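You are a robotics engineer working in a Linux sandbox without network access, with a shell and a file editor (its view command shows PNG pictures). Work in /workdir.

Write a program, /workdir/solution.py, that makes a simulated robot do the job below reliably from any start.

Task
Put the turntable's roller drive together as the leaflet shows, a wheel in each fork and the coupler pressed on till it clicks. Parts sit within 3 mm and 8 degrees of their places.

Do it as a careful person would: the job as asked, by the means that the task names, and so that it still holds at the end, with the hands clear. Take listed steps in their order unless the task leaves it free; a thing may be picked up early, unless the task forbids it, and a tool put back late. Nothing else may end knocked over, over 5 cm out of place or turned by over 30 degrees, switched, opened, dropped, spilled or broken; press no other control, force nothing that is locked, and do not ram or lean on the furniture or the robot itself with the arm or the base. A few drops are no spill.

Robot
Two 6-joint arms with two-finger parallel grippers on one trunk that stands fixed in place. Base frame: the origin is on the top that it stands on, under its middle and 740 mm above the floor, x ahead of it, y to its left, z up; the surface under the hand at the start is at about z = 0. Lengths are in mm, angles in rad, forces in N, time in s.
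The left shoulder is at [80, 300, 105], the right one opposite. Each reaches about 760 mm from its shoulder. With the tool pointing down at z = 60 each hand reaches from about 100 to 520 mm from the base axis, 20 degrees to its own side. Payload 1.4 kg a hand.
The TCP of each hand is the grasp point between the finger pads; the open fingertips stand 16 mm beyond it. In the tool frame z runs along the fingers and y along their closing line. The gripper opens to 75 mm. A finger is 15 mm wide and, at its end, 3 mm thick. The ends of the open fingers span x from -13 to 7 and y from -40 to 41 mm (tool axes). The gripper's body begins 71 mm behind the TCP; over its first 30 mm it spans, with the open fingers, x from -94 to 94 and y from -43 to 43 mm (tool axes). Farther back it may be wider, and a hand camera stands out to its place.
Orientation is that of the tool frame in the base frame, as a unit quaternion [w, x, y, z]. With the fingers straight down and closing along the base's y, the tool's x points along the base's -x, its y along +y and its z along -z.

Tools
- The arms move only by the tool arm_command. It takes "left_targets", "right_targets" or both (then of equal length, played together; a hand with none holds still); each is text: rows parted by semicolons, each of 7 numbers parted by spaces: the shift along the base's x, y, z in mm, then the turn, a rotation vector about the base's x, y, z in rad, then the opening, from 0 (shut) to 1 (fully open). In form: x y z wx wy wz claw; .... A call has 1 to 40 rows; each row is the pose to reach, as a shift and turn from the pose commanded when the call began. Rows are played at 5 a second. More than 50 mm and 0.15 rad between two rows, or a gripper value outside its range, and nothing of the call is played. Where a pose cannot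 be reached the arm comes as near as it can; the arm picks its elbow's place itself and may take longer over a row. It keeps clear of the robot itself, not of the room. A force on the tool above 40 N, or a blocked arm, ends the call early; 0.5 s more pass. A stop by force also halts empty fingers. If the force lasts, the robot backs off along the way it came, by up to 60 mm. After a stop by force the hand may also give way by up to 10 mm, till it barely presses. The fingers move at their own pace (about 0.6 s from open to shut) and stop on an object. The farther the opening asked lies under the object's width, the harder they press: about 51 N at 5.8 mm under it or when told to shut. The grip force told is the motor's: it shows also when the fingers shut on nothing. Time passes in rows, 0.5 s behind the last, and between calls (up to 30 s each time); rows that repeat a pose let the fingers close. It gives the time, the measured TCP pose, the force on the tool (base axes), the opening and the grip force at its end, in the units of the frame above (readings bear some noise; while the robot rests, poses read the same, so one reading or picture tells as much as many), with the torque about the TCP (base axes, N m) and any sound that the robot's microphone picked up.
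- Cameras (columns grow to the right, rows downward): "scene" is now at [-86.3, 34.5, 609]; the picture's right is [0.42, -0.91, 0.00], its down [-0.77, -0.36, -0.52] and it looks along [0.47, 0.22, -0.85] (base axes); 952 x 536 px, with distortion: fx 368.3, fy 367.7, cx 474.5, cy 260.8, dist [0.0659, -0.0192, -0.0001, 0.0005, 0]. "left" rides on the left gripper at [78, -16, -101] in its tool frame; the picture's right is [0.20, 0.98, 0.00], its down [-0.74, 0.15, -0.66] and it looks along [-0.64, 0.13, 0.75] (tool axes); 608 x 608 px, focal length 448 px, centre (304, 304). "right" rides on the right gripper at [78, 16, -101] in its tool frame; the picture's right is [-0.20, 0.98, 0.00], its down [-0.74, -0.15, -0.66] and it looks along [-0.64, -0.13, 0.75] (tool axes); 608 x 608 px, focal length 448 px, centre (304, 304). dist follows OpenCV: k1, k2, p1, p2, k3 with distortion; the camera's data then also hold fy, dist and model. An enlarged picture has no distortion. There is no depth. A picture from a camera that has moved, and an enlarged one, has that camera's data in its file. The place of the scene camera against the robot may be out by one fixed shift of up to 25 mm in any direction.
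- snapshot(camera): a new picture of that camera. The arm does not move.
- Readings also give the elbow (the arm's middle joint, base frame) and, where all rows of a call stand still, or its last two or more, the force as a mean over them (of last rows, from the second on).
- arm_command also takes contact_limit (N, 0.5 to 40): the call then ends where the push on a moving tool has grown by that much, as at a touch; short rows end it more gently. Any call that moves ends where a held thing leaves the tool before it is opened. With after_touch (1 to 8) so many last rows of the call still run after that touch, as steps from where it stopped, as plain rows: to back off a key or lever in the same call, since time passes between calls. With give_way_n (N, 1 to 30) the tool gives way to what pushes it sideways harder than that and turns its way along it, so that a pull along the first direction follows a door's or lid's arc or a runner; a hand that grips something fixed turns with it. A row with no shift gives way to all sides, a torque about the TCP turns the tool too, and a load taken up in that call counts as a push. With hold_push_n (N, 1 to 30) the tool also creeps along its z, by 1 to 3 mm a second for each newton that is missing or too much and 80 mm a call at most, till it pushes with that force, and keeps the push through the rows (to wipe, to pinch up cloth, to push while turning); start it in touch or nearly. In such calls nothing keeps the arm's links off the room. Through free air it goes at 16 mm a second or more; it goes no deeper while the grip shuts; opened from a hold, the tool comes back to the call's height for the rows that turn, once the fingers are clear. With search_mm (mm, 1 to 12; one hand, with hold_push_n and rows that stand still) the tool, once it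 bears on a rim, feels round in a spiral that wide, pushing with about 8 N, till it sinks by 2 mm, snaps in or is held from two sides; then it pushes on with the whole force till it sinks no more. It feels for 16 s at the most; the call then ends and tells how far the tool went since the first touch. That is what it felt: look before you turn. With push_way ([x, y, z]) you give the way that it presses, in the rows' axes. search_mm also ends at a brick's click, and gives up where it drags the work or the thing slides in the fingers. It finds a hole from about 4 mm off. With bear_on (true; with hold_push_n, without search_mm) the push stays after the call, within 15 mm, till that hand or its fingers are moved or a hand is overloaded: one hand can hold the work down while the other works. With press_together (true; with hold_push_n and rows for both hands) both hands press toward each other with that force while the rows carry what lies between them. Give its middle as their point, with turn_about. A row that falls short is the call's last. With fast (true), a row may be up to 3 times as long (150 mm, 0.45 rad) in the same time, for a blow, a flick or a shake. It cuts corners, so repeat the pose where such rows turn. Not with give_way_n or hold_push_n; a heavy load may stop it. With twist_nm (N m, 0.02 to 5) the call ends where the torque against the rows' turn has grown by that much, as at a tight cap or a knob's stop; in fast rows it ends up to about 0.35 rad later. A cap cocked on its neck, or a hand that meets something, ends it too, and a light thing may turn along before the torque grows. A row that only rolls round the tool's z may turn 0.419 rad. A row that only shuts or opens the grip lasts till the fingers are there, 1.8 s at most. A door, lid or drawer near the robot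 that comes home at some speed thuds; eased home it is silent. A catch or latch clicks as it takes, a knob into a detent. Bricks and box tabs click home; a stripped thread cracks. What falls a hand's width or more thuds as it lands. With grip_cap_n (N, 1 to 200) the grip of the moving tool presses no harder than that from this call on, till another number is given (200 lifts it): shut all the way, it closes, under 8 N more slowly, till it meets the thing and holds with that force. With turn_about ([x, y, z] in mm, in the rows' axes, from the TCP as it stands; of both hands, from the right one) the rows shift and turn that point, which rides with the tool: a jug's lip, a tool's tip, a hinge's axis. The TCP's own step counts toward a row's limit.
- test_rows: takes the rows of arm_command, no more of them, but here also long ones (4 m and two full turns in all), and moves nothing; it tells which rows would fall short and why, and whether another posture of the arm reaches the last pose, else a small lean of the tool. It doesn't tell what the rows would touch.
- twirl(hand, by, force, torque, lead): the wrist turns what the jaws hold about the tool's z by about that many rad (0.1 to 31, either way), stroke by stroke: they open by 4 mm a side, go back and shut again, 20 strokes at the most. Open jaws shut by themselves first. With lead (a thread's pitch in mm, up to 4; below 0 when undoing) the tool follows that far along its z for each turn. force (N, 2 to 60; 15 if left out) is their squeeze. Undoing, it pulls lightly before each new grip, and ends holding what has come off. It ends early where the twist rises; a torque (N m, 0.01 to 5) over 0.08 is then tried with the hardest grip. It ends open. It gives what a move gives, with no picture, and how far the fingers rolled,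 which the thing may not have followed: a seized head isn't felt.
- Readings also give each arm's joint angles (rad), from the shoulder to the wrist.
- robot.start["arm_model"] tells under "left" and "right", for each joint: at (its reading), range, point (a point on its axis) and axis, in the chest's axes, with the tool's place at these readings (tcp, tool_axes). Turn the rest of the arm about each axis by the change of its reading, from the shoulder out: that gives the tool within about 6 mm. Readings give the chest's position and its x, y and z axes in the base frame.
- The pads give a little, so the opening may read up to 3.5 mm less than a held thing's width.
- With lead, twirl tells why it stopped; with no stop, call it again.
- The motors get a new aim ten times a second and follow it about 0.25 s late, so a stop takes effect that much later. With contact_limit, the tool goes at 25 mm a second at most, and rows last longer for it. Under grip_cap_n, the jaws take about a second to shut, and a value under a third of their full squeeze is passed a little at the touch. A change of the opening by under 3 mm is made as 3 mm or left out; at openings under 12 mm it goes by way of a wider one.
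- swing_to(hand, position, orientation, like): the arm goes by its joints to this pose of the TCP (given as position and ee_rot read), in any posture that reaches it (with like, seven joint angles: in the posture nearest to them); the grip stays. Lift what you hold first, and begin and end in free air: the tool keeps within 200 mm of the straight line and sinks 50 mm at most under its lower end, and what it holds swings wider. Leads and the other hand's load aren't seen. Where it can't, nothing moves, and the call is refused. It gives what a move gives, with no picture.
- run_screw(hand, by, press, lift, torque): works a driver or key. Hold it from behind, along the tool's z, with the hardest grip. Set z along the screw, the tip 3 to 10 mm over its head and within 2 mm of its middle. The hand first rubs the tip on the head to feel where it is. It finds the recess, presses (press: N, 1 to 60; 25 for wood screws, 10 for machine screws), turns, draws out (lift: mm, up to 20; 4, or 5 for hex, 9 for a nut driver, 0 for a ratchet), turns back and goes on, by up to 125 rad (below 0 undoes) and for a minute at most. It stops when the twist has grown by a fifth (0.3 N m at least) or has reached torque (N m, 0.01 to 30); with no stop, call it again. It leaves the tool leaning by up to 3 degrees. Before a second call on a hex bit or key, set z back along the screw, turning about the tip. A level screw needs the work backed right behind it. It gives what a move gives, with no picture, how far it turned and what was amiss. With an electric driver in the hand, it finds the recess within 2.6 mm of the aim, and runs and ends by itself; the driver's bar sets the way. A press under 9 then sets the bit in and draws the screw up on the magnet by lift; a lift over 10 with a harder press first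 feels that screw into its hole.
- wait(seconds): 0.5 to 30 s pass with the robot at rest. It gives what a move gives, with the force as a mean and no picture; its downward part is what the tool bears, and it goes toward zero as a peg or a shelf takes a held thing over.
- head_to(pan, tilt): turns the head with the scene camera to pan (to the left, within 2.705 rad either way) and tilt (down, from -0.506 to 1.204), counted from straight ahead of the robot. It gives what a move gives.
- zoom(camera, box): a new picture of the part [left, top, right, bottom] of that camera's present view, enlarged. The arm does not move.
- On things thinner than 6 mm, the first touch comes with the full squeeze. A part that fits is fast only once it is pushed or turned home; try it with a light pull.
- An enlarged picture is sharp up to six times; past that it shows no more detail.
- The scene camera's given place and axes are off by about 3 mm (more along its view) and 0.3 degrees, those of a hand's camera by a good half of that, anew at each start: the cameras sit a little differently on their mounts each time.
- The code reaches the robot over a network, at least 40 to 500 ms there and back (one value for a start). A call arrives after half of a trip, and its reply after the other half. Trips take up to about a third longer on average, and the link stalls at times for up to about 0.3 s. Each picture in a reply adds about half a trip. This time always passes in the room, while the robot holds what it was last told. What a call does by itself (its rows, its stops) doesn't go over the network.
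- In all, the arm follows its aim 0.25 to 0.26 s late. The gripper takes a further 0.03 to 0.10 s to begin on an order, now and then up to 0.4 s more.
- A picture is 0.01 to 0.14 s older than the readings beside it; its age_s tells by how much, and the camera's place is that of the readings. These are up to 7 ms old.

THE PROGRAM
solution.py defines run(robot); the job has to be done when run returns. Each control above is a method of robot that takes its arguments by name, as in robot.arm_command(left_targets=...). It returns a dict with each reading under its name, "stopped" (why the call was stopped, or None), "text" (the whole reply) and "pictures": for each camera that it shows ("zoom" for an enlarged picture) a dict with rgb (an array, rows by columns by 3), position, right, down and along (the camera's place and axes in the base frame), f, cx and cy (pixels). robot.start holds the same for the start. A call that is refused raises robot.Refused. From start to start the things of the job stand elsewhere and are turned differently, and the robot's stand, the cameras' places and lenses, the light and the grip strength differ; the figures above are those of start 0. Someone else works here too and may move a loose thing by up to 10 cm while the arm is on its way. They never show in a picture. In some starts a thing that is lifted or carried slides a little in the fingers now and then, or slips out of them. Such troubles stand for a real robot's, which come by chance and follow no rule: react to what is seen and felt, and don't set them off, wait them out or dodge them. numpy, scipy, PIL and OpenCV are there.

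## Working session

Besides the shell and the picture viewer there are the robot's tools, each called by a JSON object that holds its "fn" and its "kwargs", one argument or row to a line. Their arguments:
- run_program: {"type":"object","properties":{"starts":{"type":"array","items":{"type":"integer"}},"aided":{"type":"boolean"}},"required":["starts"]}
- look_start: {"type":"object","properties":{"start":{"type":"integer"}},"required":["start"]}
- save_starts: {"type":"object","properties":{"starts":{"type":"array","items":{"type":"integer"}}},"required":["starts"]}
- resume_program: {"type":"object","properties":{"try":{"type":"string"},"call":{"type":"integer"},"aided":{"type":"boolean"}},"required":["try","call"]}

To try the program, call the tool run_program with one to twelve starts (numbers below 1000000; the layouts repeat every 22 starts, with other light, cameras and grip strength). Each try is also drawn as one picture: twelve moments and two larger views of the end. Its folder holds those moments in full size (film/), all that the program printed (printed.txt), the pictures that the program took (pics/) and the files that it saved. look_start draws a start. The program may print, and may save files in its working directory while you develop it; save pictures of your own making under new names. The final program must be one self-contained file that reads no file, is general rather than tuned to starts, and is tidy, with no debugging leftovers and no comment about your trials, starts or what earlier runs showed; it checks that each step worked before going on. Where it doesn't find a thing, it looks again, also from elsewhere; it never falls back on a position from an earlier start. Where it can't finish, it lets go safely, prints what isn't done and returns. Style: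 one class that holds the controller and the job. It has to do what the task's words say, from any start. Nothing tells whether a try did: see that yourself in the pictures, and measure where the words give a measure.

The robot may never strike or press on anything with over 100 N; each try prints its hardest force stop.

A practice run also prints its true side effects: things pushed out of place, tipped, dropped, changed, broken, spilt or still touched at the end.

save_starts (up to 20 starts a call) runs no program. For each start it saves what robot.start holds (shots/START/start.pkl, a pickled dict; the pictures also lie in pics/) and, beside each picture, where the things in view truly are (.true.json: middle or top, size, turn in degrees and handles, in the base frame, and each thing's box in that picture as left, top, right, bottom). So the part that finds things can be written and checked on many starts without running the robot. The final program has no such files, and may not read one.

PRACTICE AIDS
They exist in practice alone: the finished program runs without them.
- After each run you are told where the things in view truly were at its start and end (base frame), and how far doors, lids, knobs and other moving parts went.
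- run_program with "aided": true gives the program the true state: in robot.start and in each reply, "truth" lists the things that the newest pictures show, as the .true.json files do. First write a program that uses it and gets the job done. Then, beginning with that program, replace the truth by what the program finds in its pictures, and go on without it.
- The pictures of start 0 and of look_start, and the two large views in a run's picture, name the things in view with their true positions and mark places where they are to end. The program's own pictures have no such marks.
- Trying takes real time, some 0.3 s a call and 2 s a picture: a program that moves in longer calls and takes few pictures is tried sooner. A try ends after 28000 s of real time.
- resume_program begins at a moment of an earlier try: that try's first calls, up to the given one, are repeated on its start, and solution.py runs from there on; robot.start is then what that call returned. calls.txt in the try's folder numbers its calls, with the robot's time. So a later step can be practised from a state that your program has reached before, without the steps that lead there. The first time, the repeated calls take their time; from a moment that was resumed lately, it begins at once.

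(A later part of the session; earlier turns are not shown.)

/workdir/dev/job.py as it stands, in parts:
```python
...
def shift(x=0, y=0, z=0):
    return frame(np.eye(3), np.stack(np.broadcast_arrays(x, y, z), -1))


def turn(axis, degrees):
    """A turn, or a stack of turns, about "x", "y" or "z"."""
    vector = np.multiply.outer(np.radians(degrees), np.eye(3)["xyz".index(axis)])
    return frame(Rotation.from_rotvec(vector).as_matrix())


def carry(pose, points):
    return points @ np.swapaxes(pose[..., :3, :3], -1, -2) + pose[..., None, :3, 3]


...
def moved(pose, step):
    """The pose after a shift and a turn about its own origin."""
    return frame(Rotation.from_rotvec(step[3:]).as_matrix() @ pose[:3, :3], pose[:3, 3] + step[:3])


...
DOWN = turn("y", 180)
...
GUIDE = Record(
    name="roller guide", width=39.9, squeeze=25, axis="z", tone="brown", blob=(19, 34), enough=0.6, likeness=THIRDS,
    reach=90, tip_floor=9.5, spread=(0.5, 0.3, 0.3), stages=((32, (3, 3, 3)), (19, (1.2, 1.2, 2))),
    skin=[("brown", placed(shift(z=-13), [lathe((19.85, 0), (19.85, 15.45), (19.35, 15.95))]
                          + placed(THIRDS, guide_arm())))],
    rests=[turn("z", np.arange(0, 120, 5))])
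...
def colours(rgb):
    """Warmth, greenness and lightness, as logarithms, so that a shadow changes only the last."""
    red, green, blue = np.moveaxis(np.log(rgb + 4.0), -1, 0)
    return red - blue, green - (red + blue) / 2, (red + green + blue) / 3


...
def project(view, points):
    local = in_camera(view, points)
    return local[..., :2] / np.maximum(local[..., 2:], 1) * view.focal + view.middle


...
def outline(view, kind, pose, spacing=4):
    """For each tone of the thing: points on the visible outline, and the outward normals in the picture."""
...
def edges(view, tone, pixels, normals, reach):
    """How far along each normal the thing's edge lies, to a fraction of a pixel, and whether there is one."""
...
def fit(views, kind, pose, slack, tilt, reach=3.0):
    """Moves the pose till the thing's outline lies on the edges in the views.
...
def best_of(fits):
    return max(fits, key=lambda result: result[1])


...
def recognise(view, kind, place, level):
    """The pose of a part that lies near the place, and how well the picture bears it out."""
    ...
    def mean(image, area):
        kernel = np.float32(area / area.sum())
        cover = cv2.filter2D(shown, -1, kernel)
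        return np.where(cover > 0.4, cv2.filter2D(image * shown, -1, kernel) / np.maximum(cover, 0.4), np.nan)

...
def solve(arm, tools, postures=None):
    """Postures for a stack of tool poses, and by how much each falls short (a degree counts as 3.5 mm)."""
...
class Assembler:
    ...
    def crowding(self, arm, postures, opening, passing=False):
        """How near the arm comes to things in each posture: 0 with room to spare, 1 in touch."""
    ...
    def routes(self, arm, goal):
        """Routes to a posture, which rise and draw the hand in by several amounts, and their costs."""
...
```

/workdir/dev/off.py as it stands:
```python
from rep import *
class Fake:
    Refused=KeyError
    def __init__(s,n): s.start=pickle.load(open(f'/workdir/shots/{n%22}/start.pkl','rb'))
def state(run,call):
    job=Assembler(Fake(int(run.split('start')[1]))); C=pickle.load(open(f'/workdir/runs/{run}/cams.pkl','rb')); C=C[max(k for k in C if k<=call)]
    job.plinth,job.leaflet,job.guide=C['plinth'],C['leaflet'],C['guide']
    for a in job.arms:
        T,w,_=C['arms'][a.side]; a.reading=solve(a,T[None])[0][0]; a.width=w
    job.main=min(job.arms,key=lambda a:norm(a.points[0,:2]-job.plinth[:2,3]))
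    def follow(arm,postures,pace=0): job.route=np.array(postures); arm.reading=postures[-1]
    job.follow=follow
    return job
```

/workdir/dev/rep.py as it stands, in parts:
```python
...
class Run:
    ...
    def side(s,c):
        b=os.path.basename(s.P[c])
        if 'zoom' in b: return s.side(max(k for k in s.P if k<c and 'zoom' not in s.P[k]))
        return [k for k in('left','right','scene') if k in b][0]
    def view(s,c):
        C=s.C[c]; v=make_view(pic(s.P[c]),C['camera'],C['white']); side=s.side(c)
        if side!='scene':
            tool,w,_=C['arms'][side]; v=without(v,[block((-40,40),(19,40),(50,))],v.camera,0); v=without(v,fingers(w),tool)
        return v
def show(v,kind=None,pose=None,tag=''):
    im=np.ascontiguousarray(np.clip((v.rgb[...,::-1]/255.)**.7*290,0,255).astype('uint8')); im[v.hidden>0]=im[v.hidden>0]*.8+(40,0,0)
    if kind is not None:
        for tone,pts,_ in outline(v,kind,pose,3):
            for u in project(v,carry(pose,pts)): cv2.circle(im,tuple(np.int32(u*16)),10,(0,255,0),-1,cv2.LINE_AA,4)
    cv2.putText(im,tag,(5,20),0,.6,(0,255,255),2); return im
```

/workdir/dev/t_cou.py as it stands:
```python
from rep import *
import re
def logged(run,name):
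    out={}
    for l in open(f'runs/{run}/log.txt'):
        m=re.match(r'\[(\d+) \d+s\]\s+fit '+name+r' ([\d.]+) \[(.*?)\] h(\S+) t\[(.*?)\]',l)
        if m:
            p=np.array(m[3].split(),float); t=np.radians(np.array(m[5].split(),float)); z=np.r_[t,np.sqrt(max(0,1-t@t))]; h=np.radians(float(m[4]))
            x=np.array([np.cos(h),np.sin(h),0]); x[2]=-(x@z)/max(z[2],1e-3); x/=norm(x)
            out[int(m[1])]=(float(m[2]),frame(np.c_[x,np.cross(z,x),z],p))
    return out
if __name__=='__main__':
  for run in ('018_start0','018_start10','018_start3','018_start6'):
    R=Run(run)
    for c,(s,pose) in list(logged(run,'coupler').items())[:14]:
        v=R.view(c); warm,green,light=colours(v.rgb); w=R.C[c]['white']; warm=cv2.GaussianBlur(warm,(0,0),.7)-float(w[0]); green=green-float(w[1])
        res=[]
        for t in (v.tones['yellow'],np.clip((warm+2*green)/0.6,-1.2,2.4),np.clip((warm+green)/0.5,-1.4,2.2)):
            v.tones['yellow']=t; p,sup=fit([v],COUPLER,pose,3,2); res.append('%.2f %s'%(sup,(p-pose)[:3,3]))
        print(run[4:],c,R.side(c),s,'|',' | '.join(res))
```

View /workdir/dev/a.png

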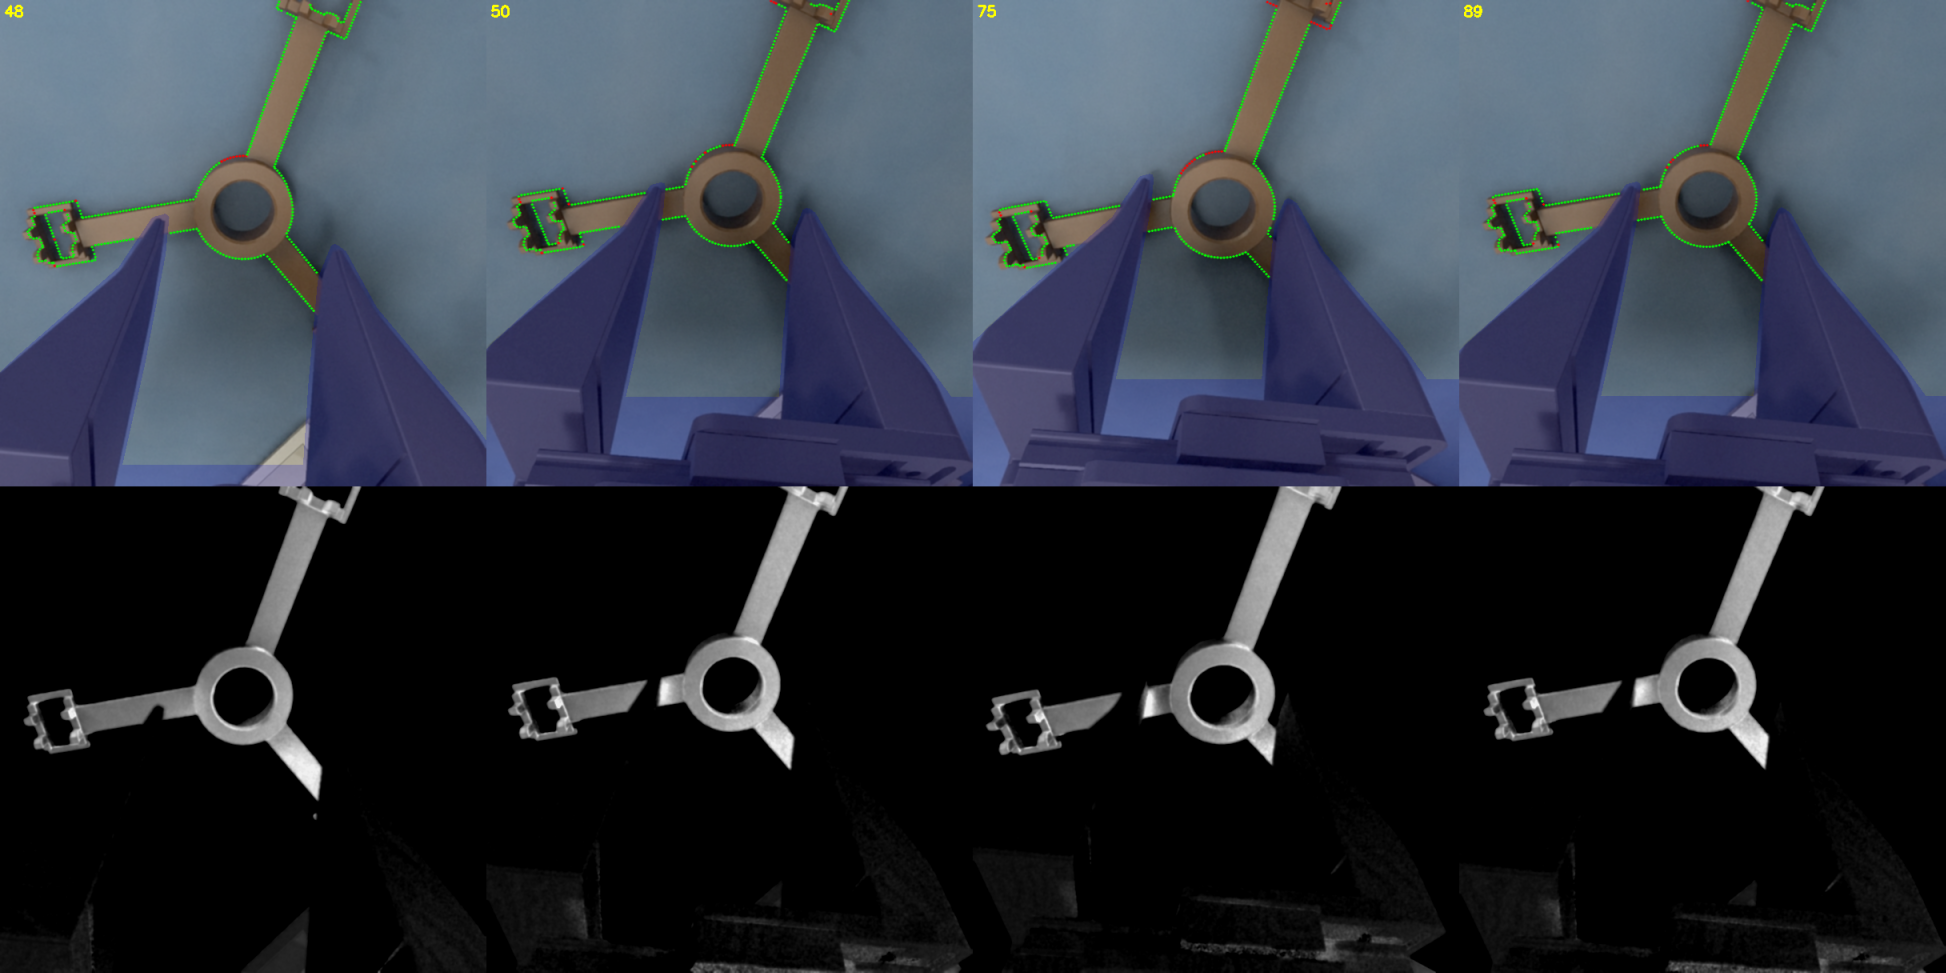

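```bash
cd /workdir; . dev/env; cat > dev/t_125.py <<'EOF'
from rep import *
from t_cou import logged
R=Run('027_start125'); L=logged('027_start125','roller guide')
ims=[]
for c in (50,):
    v=R.view(c); s,pose=L[c]
    pose,s=fit([v],GUIDE,pose,3,2); print(s)
    K=4; im=cv2.resize(show(v),None,fx=K,fy=K,interpolation=cv2.INTER_CUBIC)
    for tone,pts,nor in outline(v,GUIDE,pose):
        px=project(v,carry(pose,pts)); off,good=edges(v,tone,px,nor,2)
        for u,g,o,n in zip(px,good,off,nor):
            f=lambda u:tuple(np.int32(((u+.5)*K-.5)*16))
            cv2.circle(im,f(u),24,(0,255,0) if g and abs(o)<.86 else (0,0,255),-1,cv2.LINE_AA,4)
            cv2.line(im,f(u),f(u+o*n),(255,255,255),1,cv2.LINE_AA,4)
cv2.imwrite('dev/a.png',im[:1400,:1900])
EOF
python dev/t_125.py
```

```text
0.4881889763779528
```

View /workdir/dev/a.png

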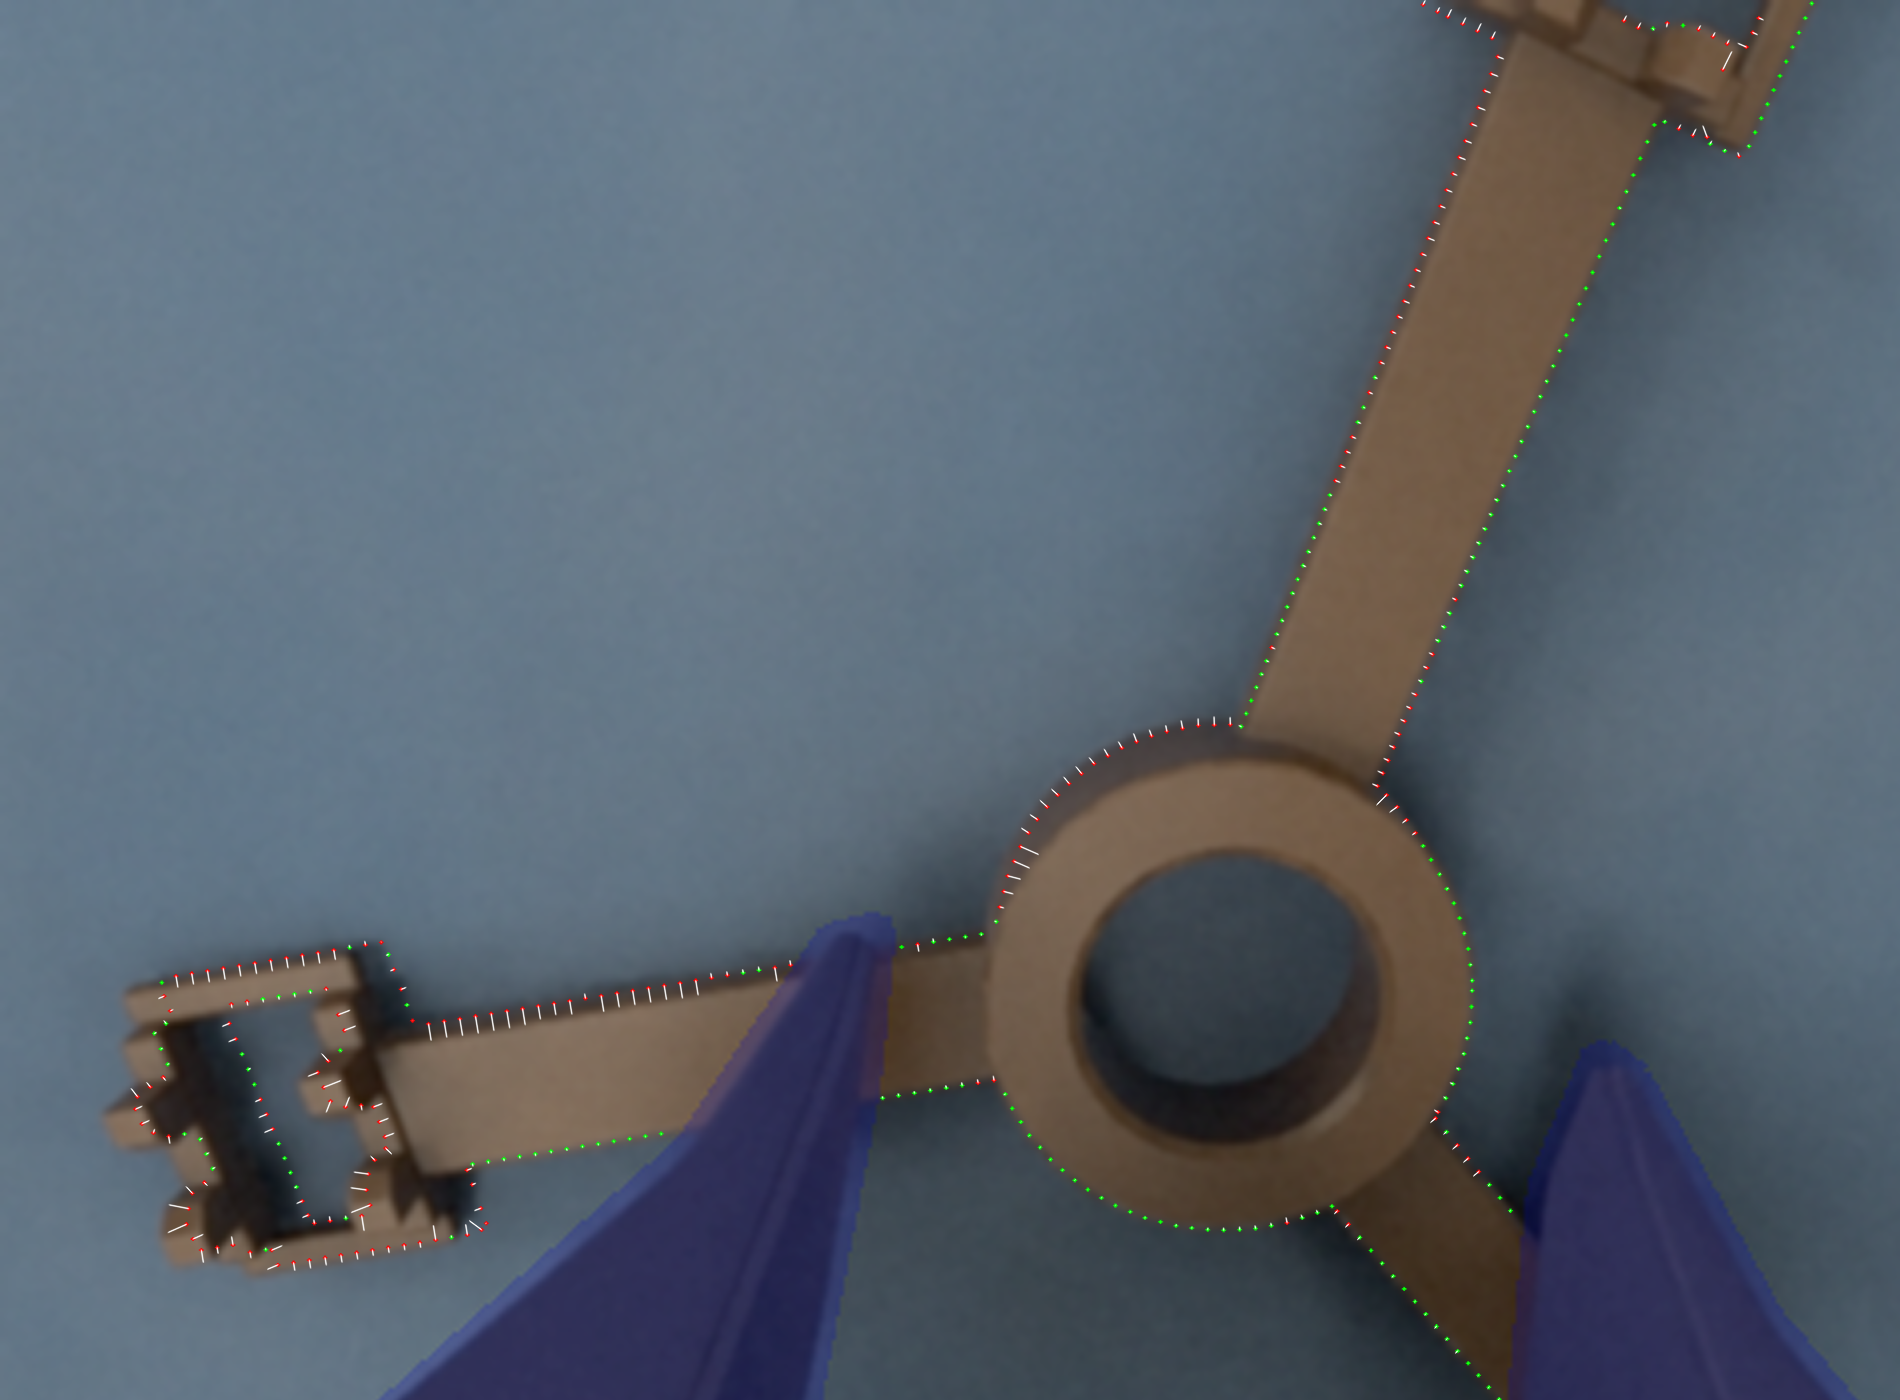

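```bash
cd /workdir; . dev/env; cat > dev/t_125.py <<'EOF'
from rep import *
from t_cou import logged
def retone(v,R,c,mode):
    warm,green,light=colours(v.rgb); warm=cv2.GaussianBlur(warm,(0,0),.7)-float(R.C[c]['white'][0])
    b=np.clip(warm/.5,-.2,1.4)
    if mode==0: t=[b,b-.9*light]
    if mode==1: t=[b,np.clip(warm/.5,-1.1,1.4)-.9*light]
    if mode==2: t=[b,np.clip(warm/.5,-.7,1.4)-.9*light]
    if mode==3: t=[b,np.clip(warm/.5,-1.1,1.4)-.6*light]
    v.tones['brown']=np.dstack(t)
R=Run('027_start125'); L=logged('027_start125','roller guide')
for c in (41,45,48,50,59,62,75,89,110,145,149,172):
    v=R.view(c); s,pose=L[c]; out=[]
    for mode in range(4):
        retone(v,R,c,mode)
        p0,s0=fit([v],GUIDE,pose,3,2)
        p,s1=best_of(fit([v],GUIDE,moved(pose,np.r_[0,0,0,np.radians([a,b,0])]),3,2) for a,b in((3,0),(-3,0),(0,3),(0,-3)))
        out.append('%.2f %s > %.2f %s'%(s0,np.degrees(p0[:2,2]).round(1),s1,np.degrees(p[:2,2]).round(1)))
    print(c,' | '.join(out))
EOF
python dev/t_125.py
```

```text
41 0.76 [ 0.1 -0.6] > 0.76 [ 0.1 -0.6] | 0.88 [ 0.2 -0.5] > 0.88 [ 0.2 -0.5] | 0.85 [ 0.2 -0.5] > 0.85 [ 0.2 -0.4] | 0.85 [ 0.2 -0.5] > 0.86 [ 0.2 -0.4]
45 0.74 [-0.7 -0.6] > 0.74 [-0.5 -0.7] | 0.85 [-0.4 -0.9] > 0.86 [-0.4 -1. ] | 0.83 [-0.4 -0.8] > 0.84 [-0.4 -0.9] | 0.84 [-0.5 -0.8] > 0.85 [-0.4 -0.9]
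48 0.61 [-3.5 -1.5] > 0.61 [-3.4 -1.6] | 0.83 [-0.3 -0.5] > 0.84 [-0.4 -0.4] | 0.63 [-3.1 -1.5] > 0.82 [-0.4 -0.3] | 0.83 [-0.3 -0.5] > 0.84 [-0.1 -0.6]
50 0.49 [-1.8 -0.8] > 0.49 [-2.  -0.6] | 0.81 [ 1.7 -0.3] > 0.81 [ 1.6 -0.3] | 0.60 [-1.3 -0.8] > 0.79 [ 1.6 -0.2] | 0.80 [ 1.7 -0.3] > 0.81 [ 1.6 -0.3]
59 0.70 [1.5 0.2] > 0.70 [1.7 0.1] | 0.85 [1.6 0.1] > 0.86 [1.5 0.2] | 0.84 [1.6 0.1] > 0.84 [1.7 0. ] | 0.85 [1.6 0.1] > 0.85 [1.5 0.2]
62 0.69 [0.9 0.3] > 0.69 [1.  0.3] | 0.87 [1.2 0. ] > 0.87 [1.1 0.1] | 0.85 [1.1 0.2] > 0.85 [1.1 0.1] | 0.86 [1.1 0.1] > 0.87 [1.  0.1]
75 0.49 [-1.8  1.1] > 0.51 [-1.9  1.3] | 0.78 [1.  0.3] > 0.77 [1.  0.4] | 0.61 [-1.6 -0.5] > 0.77 [1.  0.4] | 0.77 [1.  0.3] > 0.78 [0.9 0.3]
89 0.49 [-1.6 -0.7] > 0.62 [0.9 0.2] | 0.82 [1. 0.] > 0.83 [0.9 0.1] | 0.79 [0.9 0.1] > 0.81 [ 1.1 -0. ] | 0.81 [1. 0.] > 0.82 [0.9 0.1]
110 0.50 [-1.6  0.5] > 0.52 [-1.4  0.1] | 0.79 [ 1.  -0.1] > 0.78 [ 1.1 -0.1] | 0.59 [-1.4 -1. ] > 0.79 [1. 0.] | 0.78 [ 1.  -0.1] > 0.78 [ 1.1 -0.1]
145 0.54 [-1.6  1. ] > 0.54 [-1.7  1.2] | 0.80 [1.4 0.2] > 0.79 [1.3 0.3] | 0.62 [-1.2 -0.7] > 0.79 [1.4 0.3] | 0.78 [1.4 0.2] > 0.79 [1.5 0.2]
149 0.48 [-0.8  0.5] > 0.62 [ 1.9 -0.1] | 0.79 [ 1.8 -0. ] > 0.79 [1.7 0.1] | 0.59 [-0.7 -1. ] > 0.80 [ 1.9 -0.1] | 0.78 [ 1.8 -0. ] > 0.79 [1.7 0. ]
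172 0.47 [-1.6 -0.9] > 0.63 [ 1.3 -0.1] | 0.84 [1.2 0.1] > 0.84 [1.1 0.1] | 0.61 [-1.5 -0.8] > 0.81 [1.2 0.1] | 0.83 [1.2 0. ] > 0.84 [1.1 0.1]
```

```bash
cd /workdir; . dev/env; cat > dev/t_125b.py <<'EOF'
from rep import *
from t_cou import logged
import sys
def retone(v,R,c,mode):
    warm,green,light=colours(v.rgb); warm=cv2.GaussianBlur(warm,(0,0),.7)-float(R.C[c]['white'][0])
    b=np.clip(warm/.5,-.2,1.4)
    v.tones['brown']=np.dstack([b,(b if mode==0 else np.clip(warm/.5,-1.1,1.4))-.9*light])
for n in sys.argv[1:]:
    run='027_start'+n
    try: R=Run(run)
    except AssertionError as e: print(run,e); continue
    L=logged(run,'roller guide'); res=[]
    for c,(s,pose) in L.items():
        if s<.45: continue
        v=R.view(c); o=[]
        for mode in range(2):
            retone(v,R,c,mode); o.append(fit([v],GUIDE,pose,3,2))
        res.append((o[0][1],o[1][1],norm((o[0][0]-o[1][0])[:3,3]),c))
    res=np.array(res); w=res[np.argmin(res[:,1]-res[:,0])]
    print(n,len(res),'mean',res[:,:2].mean(0),'min',res[:,:2].min(0),'worst',w,'maxshift',res[res[:,2].argmax()])
EOF
(python dev/t_125b.py 122 123 124 126 127 & python dev/t_125b.py 128 129 130 131 134 138; wait)
```

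```text
122 17 mean [0.8  0.83] min [0.65 0.71] worst [ 0.87  0.87  0.   94.  ] maxshift [ 0.68  0.77  0.24 43.  ]
123 10 mean [0.81 0.83] min [0.69 0.7 ] worst [ 0.87  0.87  0.   58.  ] maxshift [ 0.71  0.78  0.11 43.  ]
124 18 mean [0.8  0.81] min [0.6  0.48] worst [ 0.6   0.48  1.3  57.  ] maxshift [ 0.66  0.55  1.85 19.  ]
126 11 mean [0.77 0.81] min [0.57 0.47] worst [ 0.57  0.47  4.72 25.  ] maxshift [ 0.57  0.47  4.72 25.  ]
127 16 mean [0.85 0.88] min [0.64 0.66] worst [ 0.88  0.88  0.   95.  ] maxshift [ 0.64  0.66  1.34 26.  ]
128 10 mean [0.81 0.84] min [0.7  0.71] worst [ 0.86  0.86  0.   63.  ] maxshift [ 0.74  0.84  0.25 43.  ]
129 15 mean [0.86 0.9 ] min [0.74 0.82] worst [ 0.91  0.91  0.   63.  ] maxshift [ 0.77  0.82  0.16 20.  ]
130 17 mean [0.76 0.86] min [0.61 0.68] worst [ 0.92  0.92  0.   99.  ] maxshift [ 0.62  0.84  0.56 41.  ]
131 16 mean [0.87 0.89] min [0.76 0.79] worst [ 0.85  0.82  1.86 49.  ] maxshift [ 0.85  0.82  1.86 49.  ]
134 12 mean [0.85 0.89] min [0.76 0.81] worst [ 0.93  0.93  0.   52.  ] maxshift [ 0.85  0.94  0.71 25.  ]
138 10 mean [0.82 0.87] min [0.73 0.83] worst [ 0.87  0.87  0.   45.  ] maxshift [ 0.83  0.85  0.27 18.  ]
```

```bash
cd /workdir; . dev/env; cat > dev/t_125c.py <<'EOF'
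from t_125b import *
ims=[]
for run,c in (('027_start126',25),('027_start124',57),('027_start124',19)):
    R=Run(run); v=R.view(c); s,pose=logged(run,'roller guide')[c]; col=[]
    for mode in (0,1):
        retone(v,R,c,mode); p,s=fit([v],GUIDE,pose,3,2); im=show(v,GUIDE,p,'%s %d %.2f'%(R.side(c),c,s)); im=im[:536,(im.shape[1]-608)//2:][:,:608]; col.append(im)
    ims.append(np.vstack(col))
cv2.imwrite('dev/a.png',np.hstack(ims))
EOF
python dev/t_125c.py
```

```text
(no output)
```

View /workdir/dev/a.png

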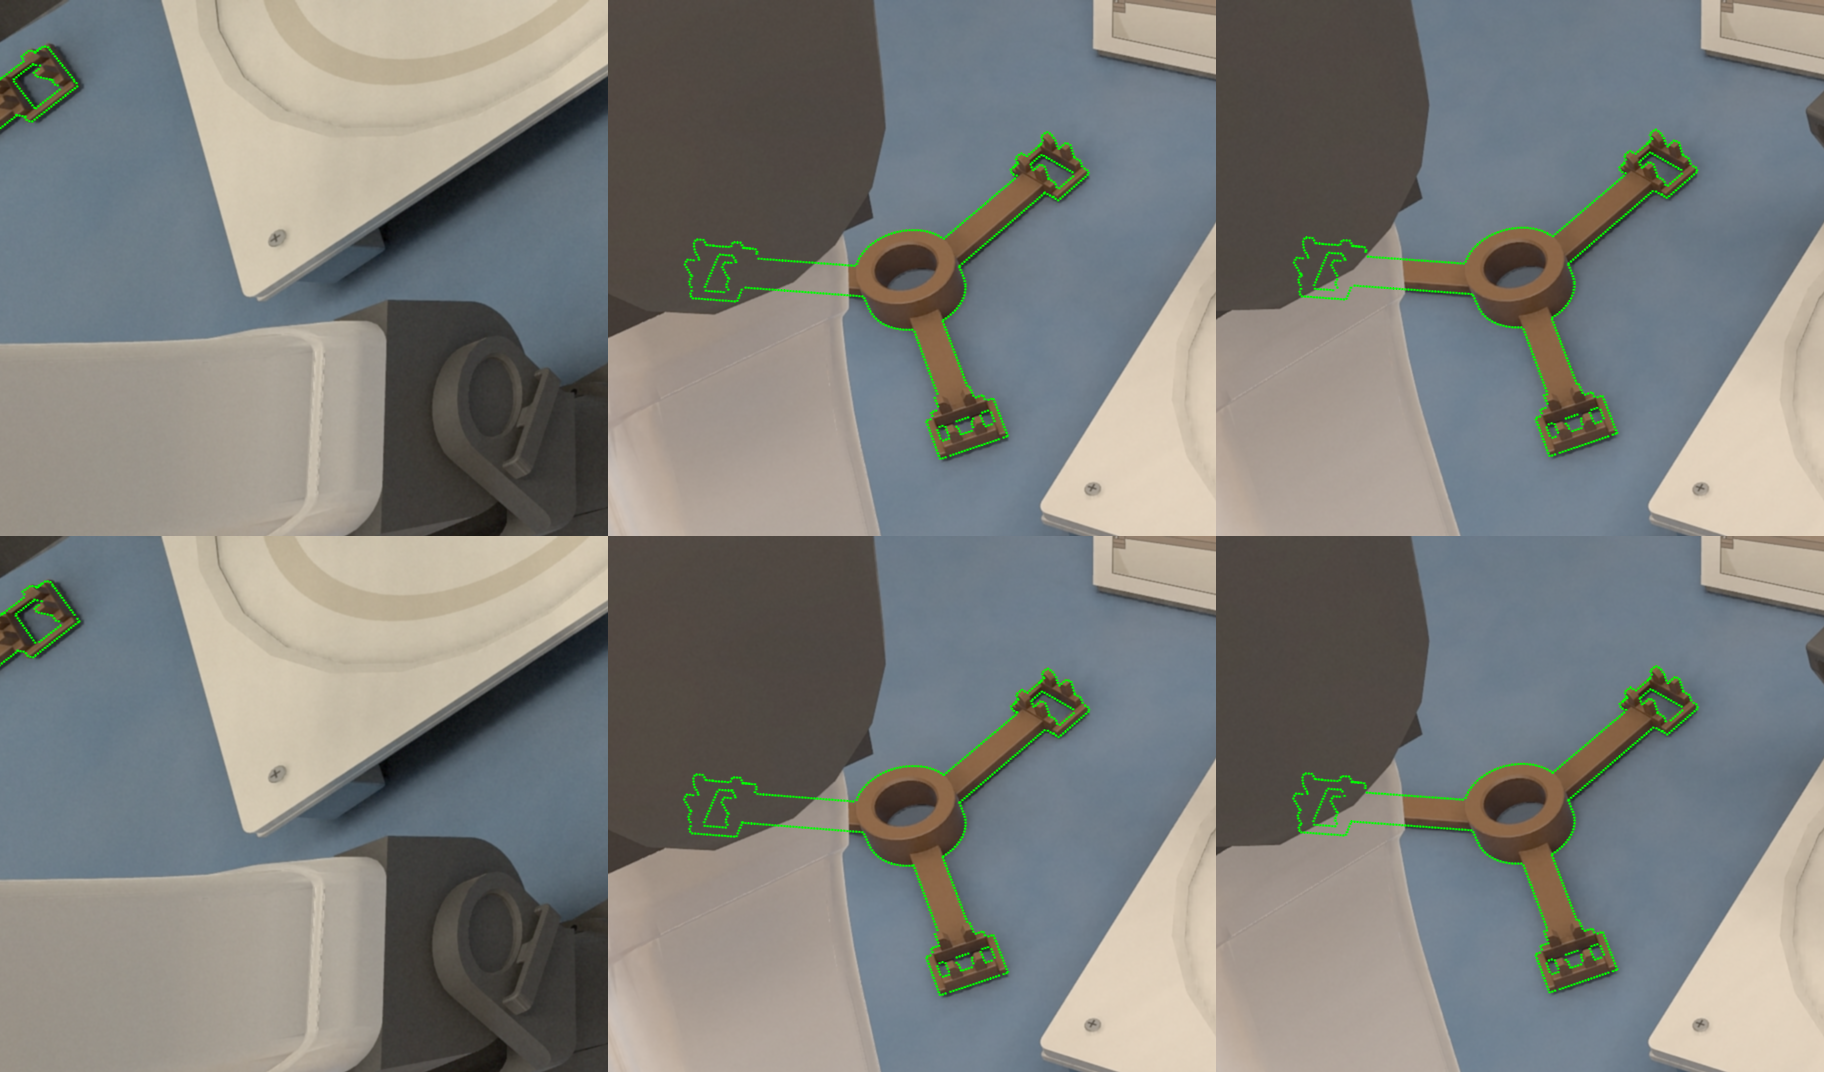

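```bash
cd /workdir; . dev/env; cat > dev/t_125d.py <<'EOF'
import sys; A=sys.argv[1:]; sys.argv=sys.argv[:1]
from t_125b import *
for n in A:
    run='027_start'+n; R=Run(run); out=[]
    for c,(s,pose) in logged(run,'roller guide').items():
        if R.side(c)!='scene' or s<.4: continue
        v=R.view(c); o=[]
        for mode in (0,1):
            retone(v,R,c,mode); o.append(recognise(v,GUIDE,np.r_[pose[:2,3]+(3,-3),10],0)[1])
        out.append('%d: %.2f %.2f'%(c,*o))
    print(n,' | '.join(out))
EOF
(python dev/t_125d.py 122 123 124 125 126 127 & python dev/t_125d.py 128 129 130 131 134 138; wait)
```

```text
128 
129 20: 0.78 0.82
130 74: 0.64 0.68
131 43: 0.41 0.39
134 25: 0.85 0.94
138 18: 0.83 0.85
122 
123 
124 19: 0.66 0.54 | 57: 0.60 0.49
125 
126 25: 0.50 0.40
127 26: 0.65 0.66 | 60: 0.07 0.07
```

```bash
cd /workdir; . dev/env; cat > dev/t_125e.py <<'EOF'
from rep import *
from t_cou import logged
import sys
def retone(v,R,c,mode):
    warm,green,light=colours(v.rgb); warm=cv2.GaussianBlur(warm,(0,0),.7)-float(R.C[c]['white'][0])
    b=np.clip(warm/.5,-.2,1.4); u=np.clip(warm/.5,-1.1,1.4)
    v.tones['brown']=np.dstack([[b,b-.9*light],[b,u-.9*light],[b,b-.9*light,u],[b,u-.6*light],[b,np.clip(warm/.5,-1.1,.4)-.9*light]][mode])
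for n in sys.argv[1:]:
    run='027_start'+n; R=Run(run)
    L=logged(run,'roller guide'); res=[]
    for c,(s,pose) in L.items():
        if s<.45: continue
        v=R.view(c); o=[]
        for mode in range(5):
            retone(v,R,c,mode); o.append(fit([v],GUIDE,pose,3,2)[1])
        res.append(o)
        if R.side(c)=='scene': print('   scene',n,c,np.array(o))
    res=np.array(res)
    print(n,len(res),'mean',res.mean(0),'min',res.min(0))
EOF
(python dev/t_125e.py 125 124 126 127 & python dev/t_125e.py 122 123 128 129 130 131 134 138; wait)
```

```text
125 52 mean [0.7  0.84 0.79 0.83 0.86] min [0.46 0.46 0.45 0.46 0.46]
   scene 124 19 [0.66 0.55 0.62 0.57 0.51]
   scene 124 57 [0.6  0.48 0.57 0.51 0.47]
124 18 mean [0.8  0.81 0.81 0.81 0.81] min [0.6  0.48 0.57 0.51 0.47]
   scene 126 25 [0.57 0.47 0.58 0.52 0.4 ]
126 11 mean [0.77 0.81 0.79 0.81 0.81] min [0.57 0.47 0.58 0.52 0.4 ]
   scene 127 26 [0.64 0.66 0.69 0.66 0.59]
   scene 127 60 [0.9  0.9  0.91 0.91 0.89]
127 16 mean [0.85 0.88 0.88 0.88 0.88] min [0.64 0.66 0.69 0.66 0.59]
122 17 mean [0.8  0.83 0.83 0.83 0.85] min [0.65 0.71 0.71 0.72 0.71]
123 10 mean [0.81 0.83 0.82 0.82 0.83] min [0.69 0.7  0.7  0.7  0.69]
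128 10 mean [0.81 0.84 0.84 0.84 0.86] min [0.7  0.71 0.73 0.72 0.76]
   scene 129 20 [0.77 0.82 0.82 0.82 0.82]
129 15 mean [0.86 0.9  0.9  0.9  0.91] min [0.74 0.82 0.82 0.82 0.82]
   scene 130 74 [0.63 0.68 0.68 0.67 0.63]
130 17 mean [0.76 0.86 0.86 0.86 0.87] min [0.61 0.68 0.68 0.67 0.63]
131 16 mean [0.87 0.89 0.88 0.89 0.9 ] min [0.76 0.79 0.79 0.8  0.79]
   scene 134 25 [0.85 0.94 0.94 0.94 0.92]
134 12 mean [0.85 0.89 0.88 0.89 0.89] min [0.76 0.81 0.81 0.81 0.81]
   scene 138 18 [0.83 0.85 0.85 0.84 0.86]
138 10 mean [0.82 0.87 0.87 0.87 0.87] min [0.73 0.83 0.83 0.83 0.84]
```

```bash
cd /workdir; . dev/env; for n in 126 127 129 130 122 128; do echo == $n; tail -12 runs/027_start$n/log.txt | grep -v TRUTH | tail -6 | cut -c1-170; done
cat > dev/t_pk.py <<'EOF'
from off import *
for n in (126,127,129,130,122,128):
    job=state('027_start%d'%n,10000); arm=job.main
    for b in (15,30,45,60,70):
        spot = shift(*arm.points[0, :2]) @ turn("z", [b * np.sign(arm.points[0, 1])]) @ shift(170, 0, 125)
        goal,short=solve(arm,spot@DOWN); p,c=job.routes(arm,goal[0])
        print(n,arm.side,b,short.round(1),goal[0],'routes',np.isfinite(c).sum(),'crowd',job.crowding(arm,goal,arm.width,True))
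EOF
python dev/t_pk.py
```

```text
== 126
[326 356s] SEATED wheel 2 guide h1.6
[326 356s] withdraw
[326 356s] park left 70
[327 356s]    NOT ALLOWED 19 28 [-1.22 -0.22  2.02  1.34  1.57  0.  ]
[327 356s] !! TROUBLE in park the left arm has no clear way back
[327 356s] END real 528 s, cpu 47
== 127
[466 630s] SEATED wheel 2 guide h-3.6
[466 630s] withdraw
[466 630s] park left 70
[467 630s]    NOT ALLOWED 19 28 [-1.22 -0.22  2.02  1.34  1.57 -0.  ]
[467 630s] !! TROUBLE in park the left arm has no clear way back
[467 630s] END real 837 s, cpu 58
== 129
[306 448s] SEATED wheel 2 guide h0.1
[306 448s] withdraw
[306 448s] park left 70
[307 448s]    NOT ALLOWED 19 28 [-1.22 -0.22  2.02  1.34  1.57  0.  ]
[307 448s] !! TROUBLE in park the left arm has no clear way back
[307 448s] END real 594 s, cpu 35
== 130
[379 500s] SEATED wheel 2 guide h-1.8
[379 500s] withdraw
[379 500s] park left 70
[380 500s]    NOT ALLOWED 19 28 [-1.22 -0.22  2.02  1.34  1.57 -0.  ]
[380 500s] !! TROUBLE in park the left arm has no clear way back
[380 500s] END real 672 s, cpu 53
== 122
[396 587s]    fit wheel 0.74 [326.55 220.86  44.1 ] h-112.1 t[0.37 0.16] moved [-0.33  0.92 -1.07] [-0.23  0.16 -0.08]
[396 587s] SEATED wheel 2 guide h2.7
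[396 587s] withdraw
[396 587s] park left 70
[398 594s]    follow l [117.71 458.1  112.13] err [-0.16 -1.08 -1.37] dq [ 4. -4.  9. -4.  4.  6.] F [0.4, 1.9, 0.6] w 44.2
[398 594s] END real 730 s, cpu 58
== 128
[384 533s]    fit wheel 0.68 [211.82 224.34  44.15] h-134.1 t[-0.19  0.94] moved [-0.07  0.48 -0.88] [-1.01 -0.18 -0.26]
[384 533s] SEATED wheel 2 guide h1.8
[384 533s] withdraw
[384 533s] park left 70
[386 540s]    follow l [117.06 458.19 113.18] err [-0.81 -1.09 -0.32] dq [ 4. -3.  4.  1.  7.  4.] F [-0.3, -1.5, -1.6] w 43.8
[386 540s] END real 703 s, cpu 57
126 left 15 [0.] [-0.26 -0.22  2.02  1.34  1.57  0.  ] routes 60 crowd [0.]
126 left 30 [0.] [-0.52 -0.22  2.02  1.34  1.57  0.  ] routes 60 crowd [0.]
126 left 45 [0.] [-0.79 -0.22  2.02  1.34  1.57  0.  ] routes 60 crowd [0.]
126 left 60 [0.] [-1.05 -0.22  2.02  1.34  1.57  0.  ] routes 60 crowd [0.]
126 left 70 [0.] [-1.22 -0.22  2.02  1.34  1.57  0.  ] routes 60 crowd [0.]
127 left 15 [0.] [-0.26 -0.22  2.02  1.34  1.57 -0.  ] routes 60 crowd [0.]
127 left 30 [0.] [-0.52 -0.22  2.02  1.34  1.57 -0.  ] routes 60 crowd [0.]
127 left 45 [0.] [-0.79 -0.22  2.02  1.34  1.57 -0.  ] routes 60 crowd [0.]
127 left 60 [0.] [-1.05 -0.22  2.02  1.34  1.57 -0.  ] routes 60 crowd [0.]
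127 left 70 [0.] [-1.22 -0.22  2.02  1.34  1.57 -0.  ] routes 60 crowd [0.]
129 left 15 [0.] [-0.26 -0.22  2.02  1.34  1.57  0.  ] routes 60 crowd [0.]
129 left 30 [0.] [-0.52 -0.22  2.02  1.34  1.57  0.  ] routes 60 crowd [0.]
129 left 45 [0.] [-0.79 -0.22  2.02  1.34  1.57  0.  ] routes 60 crowd [0.]
129 left 60 [0.] [-1.05 -0.22  2.02  1.34  1.57  0.  ] routes 60 crowd [0.]
129 left 70 [0.] [-1.22 -0.22  2.02  1.34  1.57  0.  ] routes 60 crowd [0.]
130 left 15 [0.] [-0.26 -0.22  2.02  1.34  1.57  0.  ] routes 60 crowd [0.]
130 left 30 [0.] [-0.52 -0.22  2.02  1.34  1.57  0.  ] routes 60 crowd [0.]
130 left 45 [0.] [-0.79 -0.22  2.02  1.34  1.57  0.  ] routes 60 crowd [0.]
130 left 60 [0.] [-1.05 -0.22  2.02  1.34  1.57  0.  ] routes 60 crowd [0.]
130 left 70 [0.] [-1.22 -0.22  2.02  1.34  1.57  0.  ] routes 60 crowd [0.]
122 left 15 [0.] [-0.26 -0.22  2.02  1.34  1.57  0.  ] routes 60 crowd [0.]
122 left 30 [0.] [-0.52 -0.22  2.02  1.34  1.57  0.  ] routes 60 crowd [0.]
122 left 45 [0.] [-0.79 -0.22  2.02  1.34  1.57  0.  ] routes 60 crowd [0.]
122 left 60 [0.] [-1.05 -0.22  2.02  1.34  1.57  0.  ] routes 60 crowd [0.]
122 left 70 [0.] [-1.22 -0.22  2.02  1.34  1.57  0.  ] routes 60 crowd [0.]
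128 left 15 [0.] [-0.26 -0.22  2.02  1.34  1.57 -0.  ] routes 60 crowd [0.]
128 left 30 [0.] [-0.52 -0.22  2.02  1.34  1.57 -0.  ] routes 60 crowd [0.]
128 left 45 [0.] [-0.79 -0.22  2.02  1.34  1.57 -0.  ] routes 60 crowd [0.]
128 left 60 [0.] [-1.05 -0.22  2.02  1.34  1.57 -0.  ] routes 60 crowd [0.]
128 left 70 [0.] [-1.22 -0.22  2.02  1.34  1.57 -0.  ] routes 60 crowd [0.]
```

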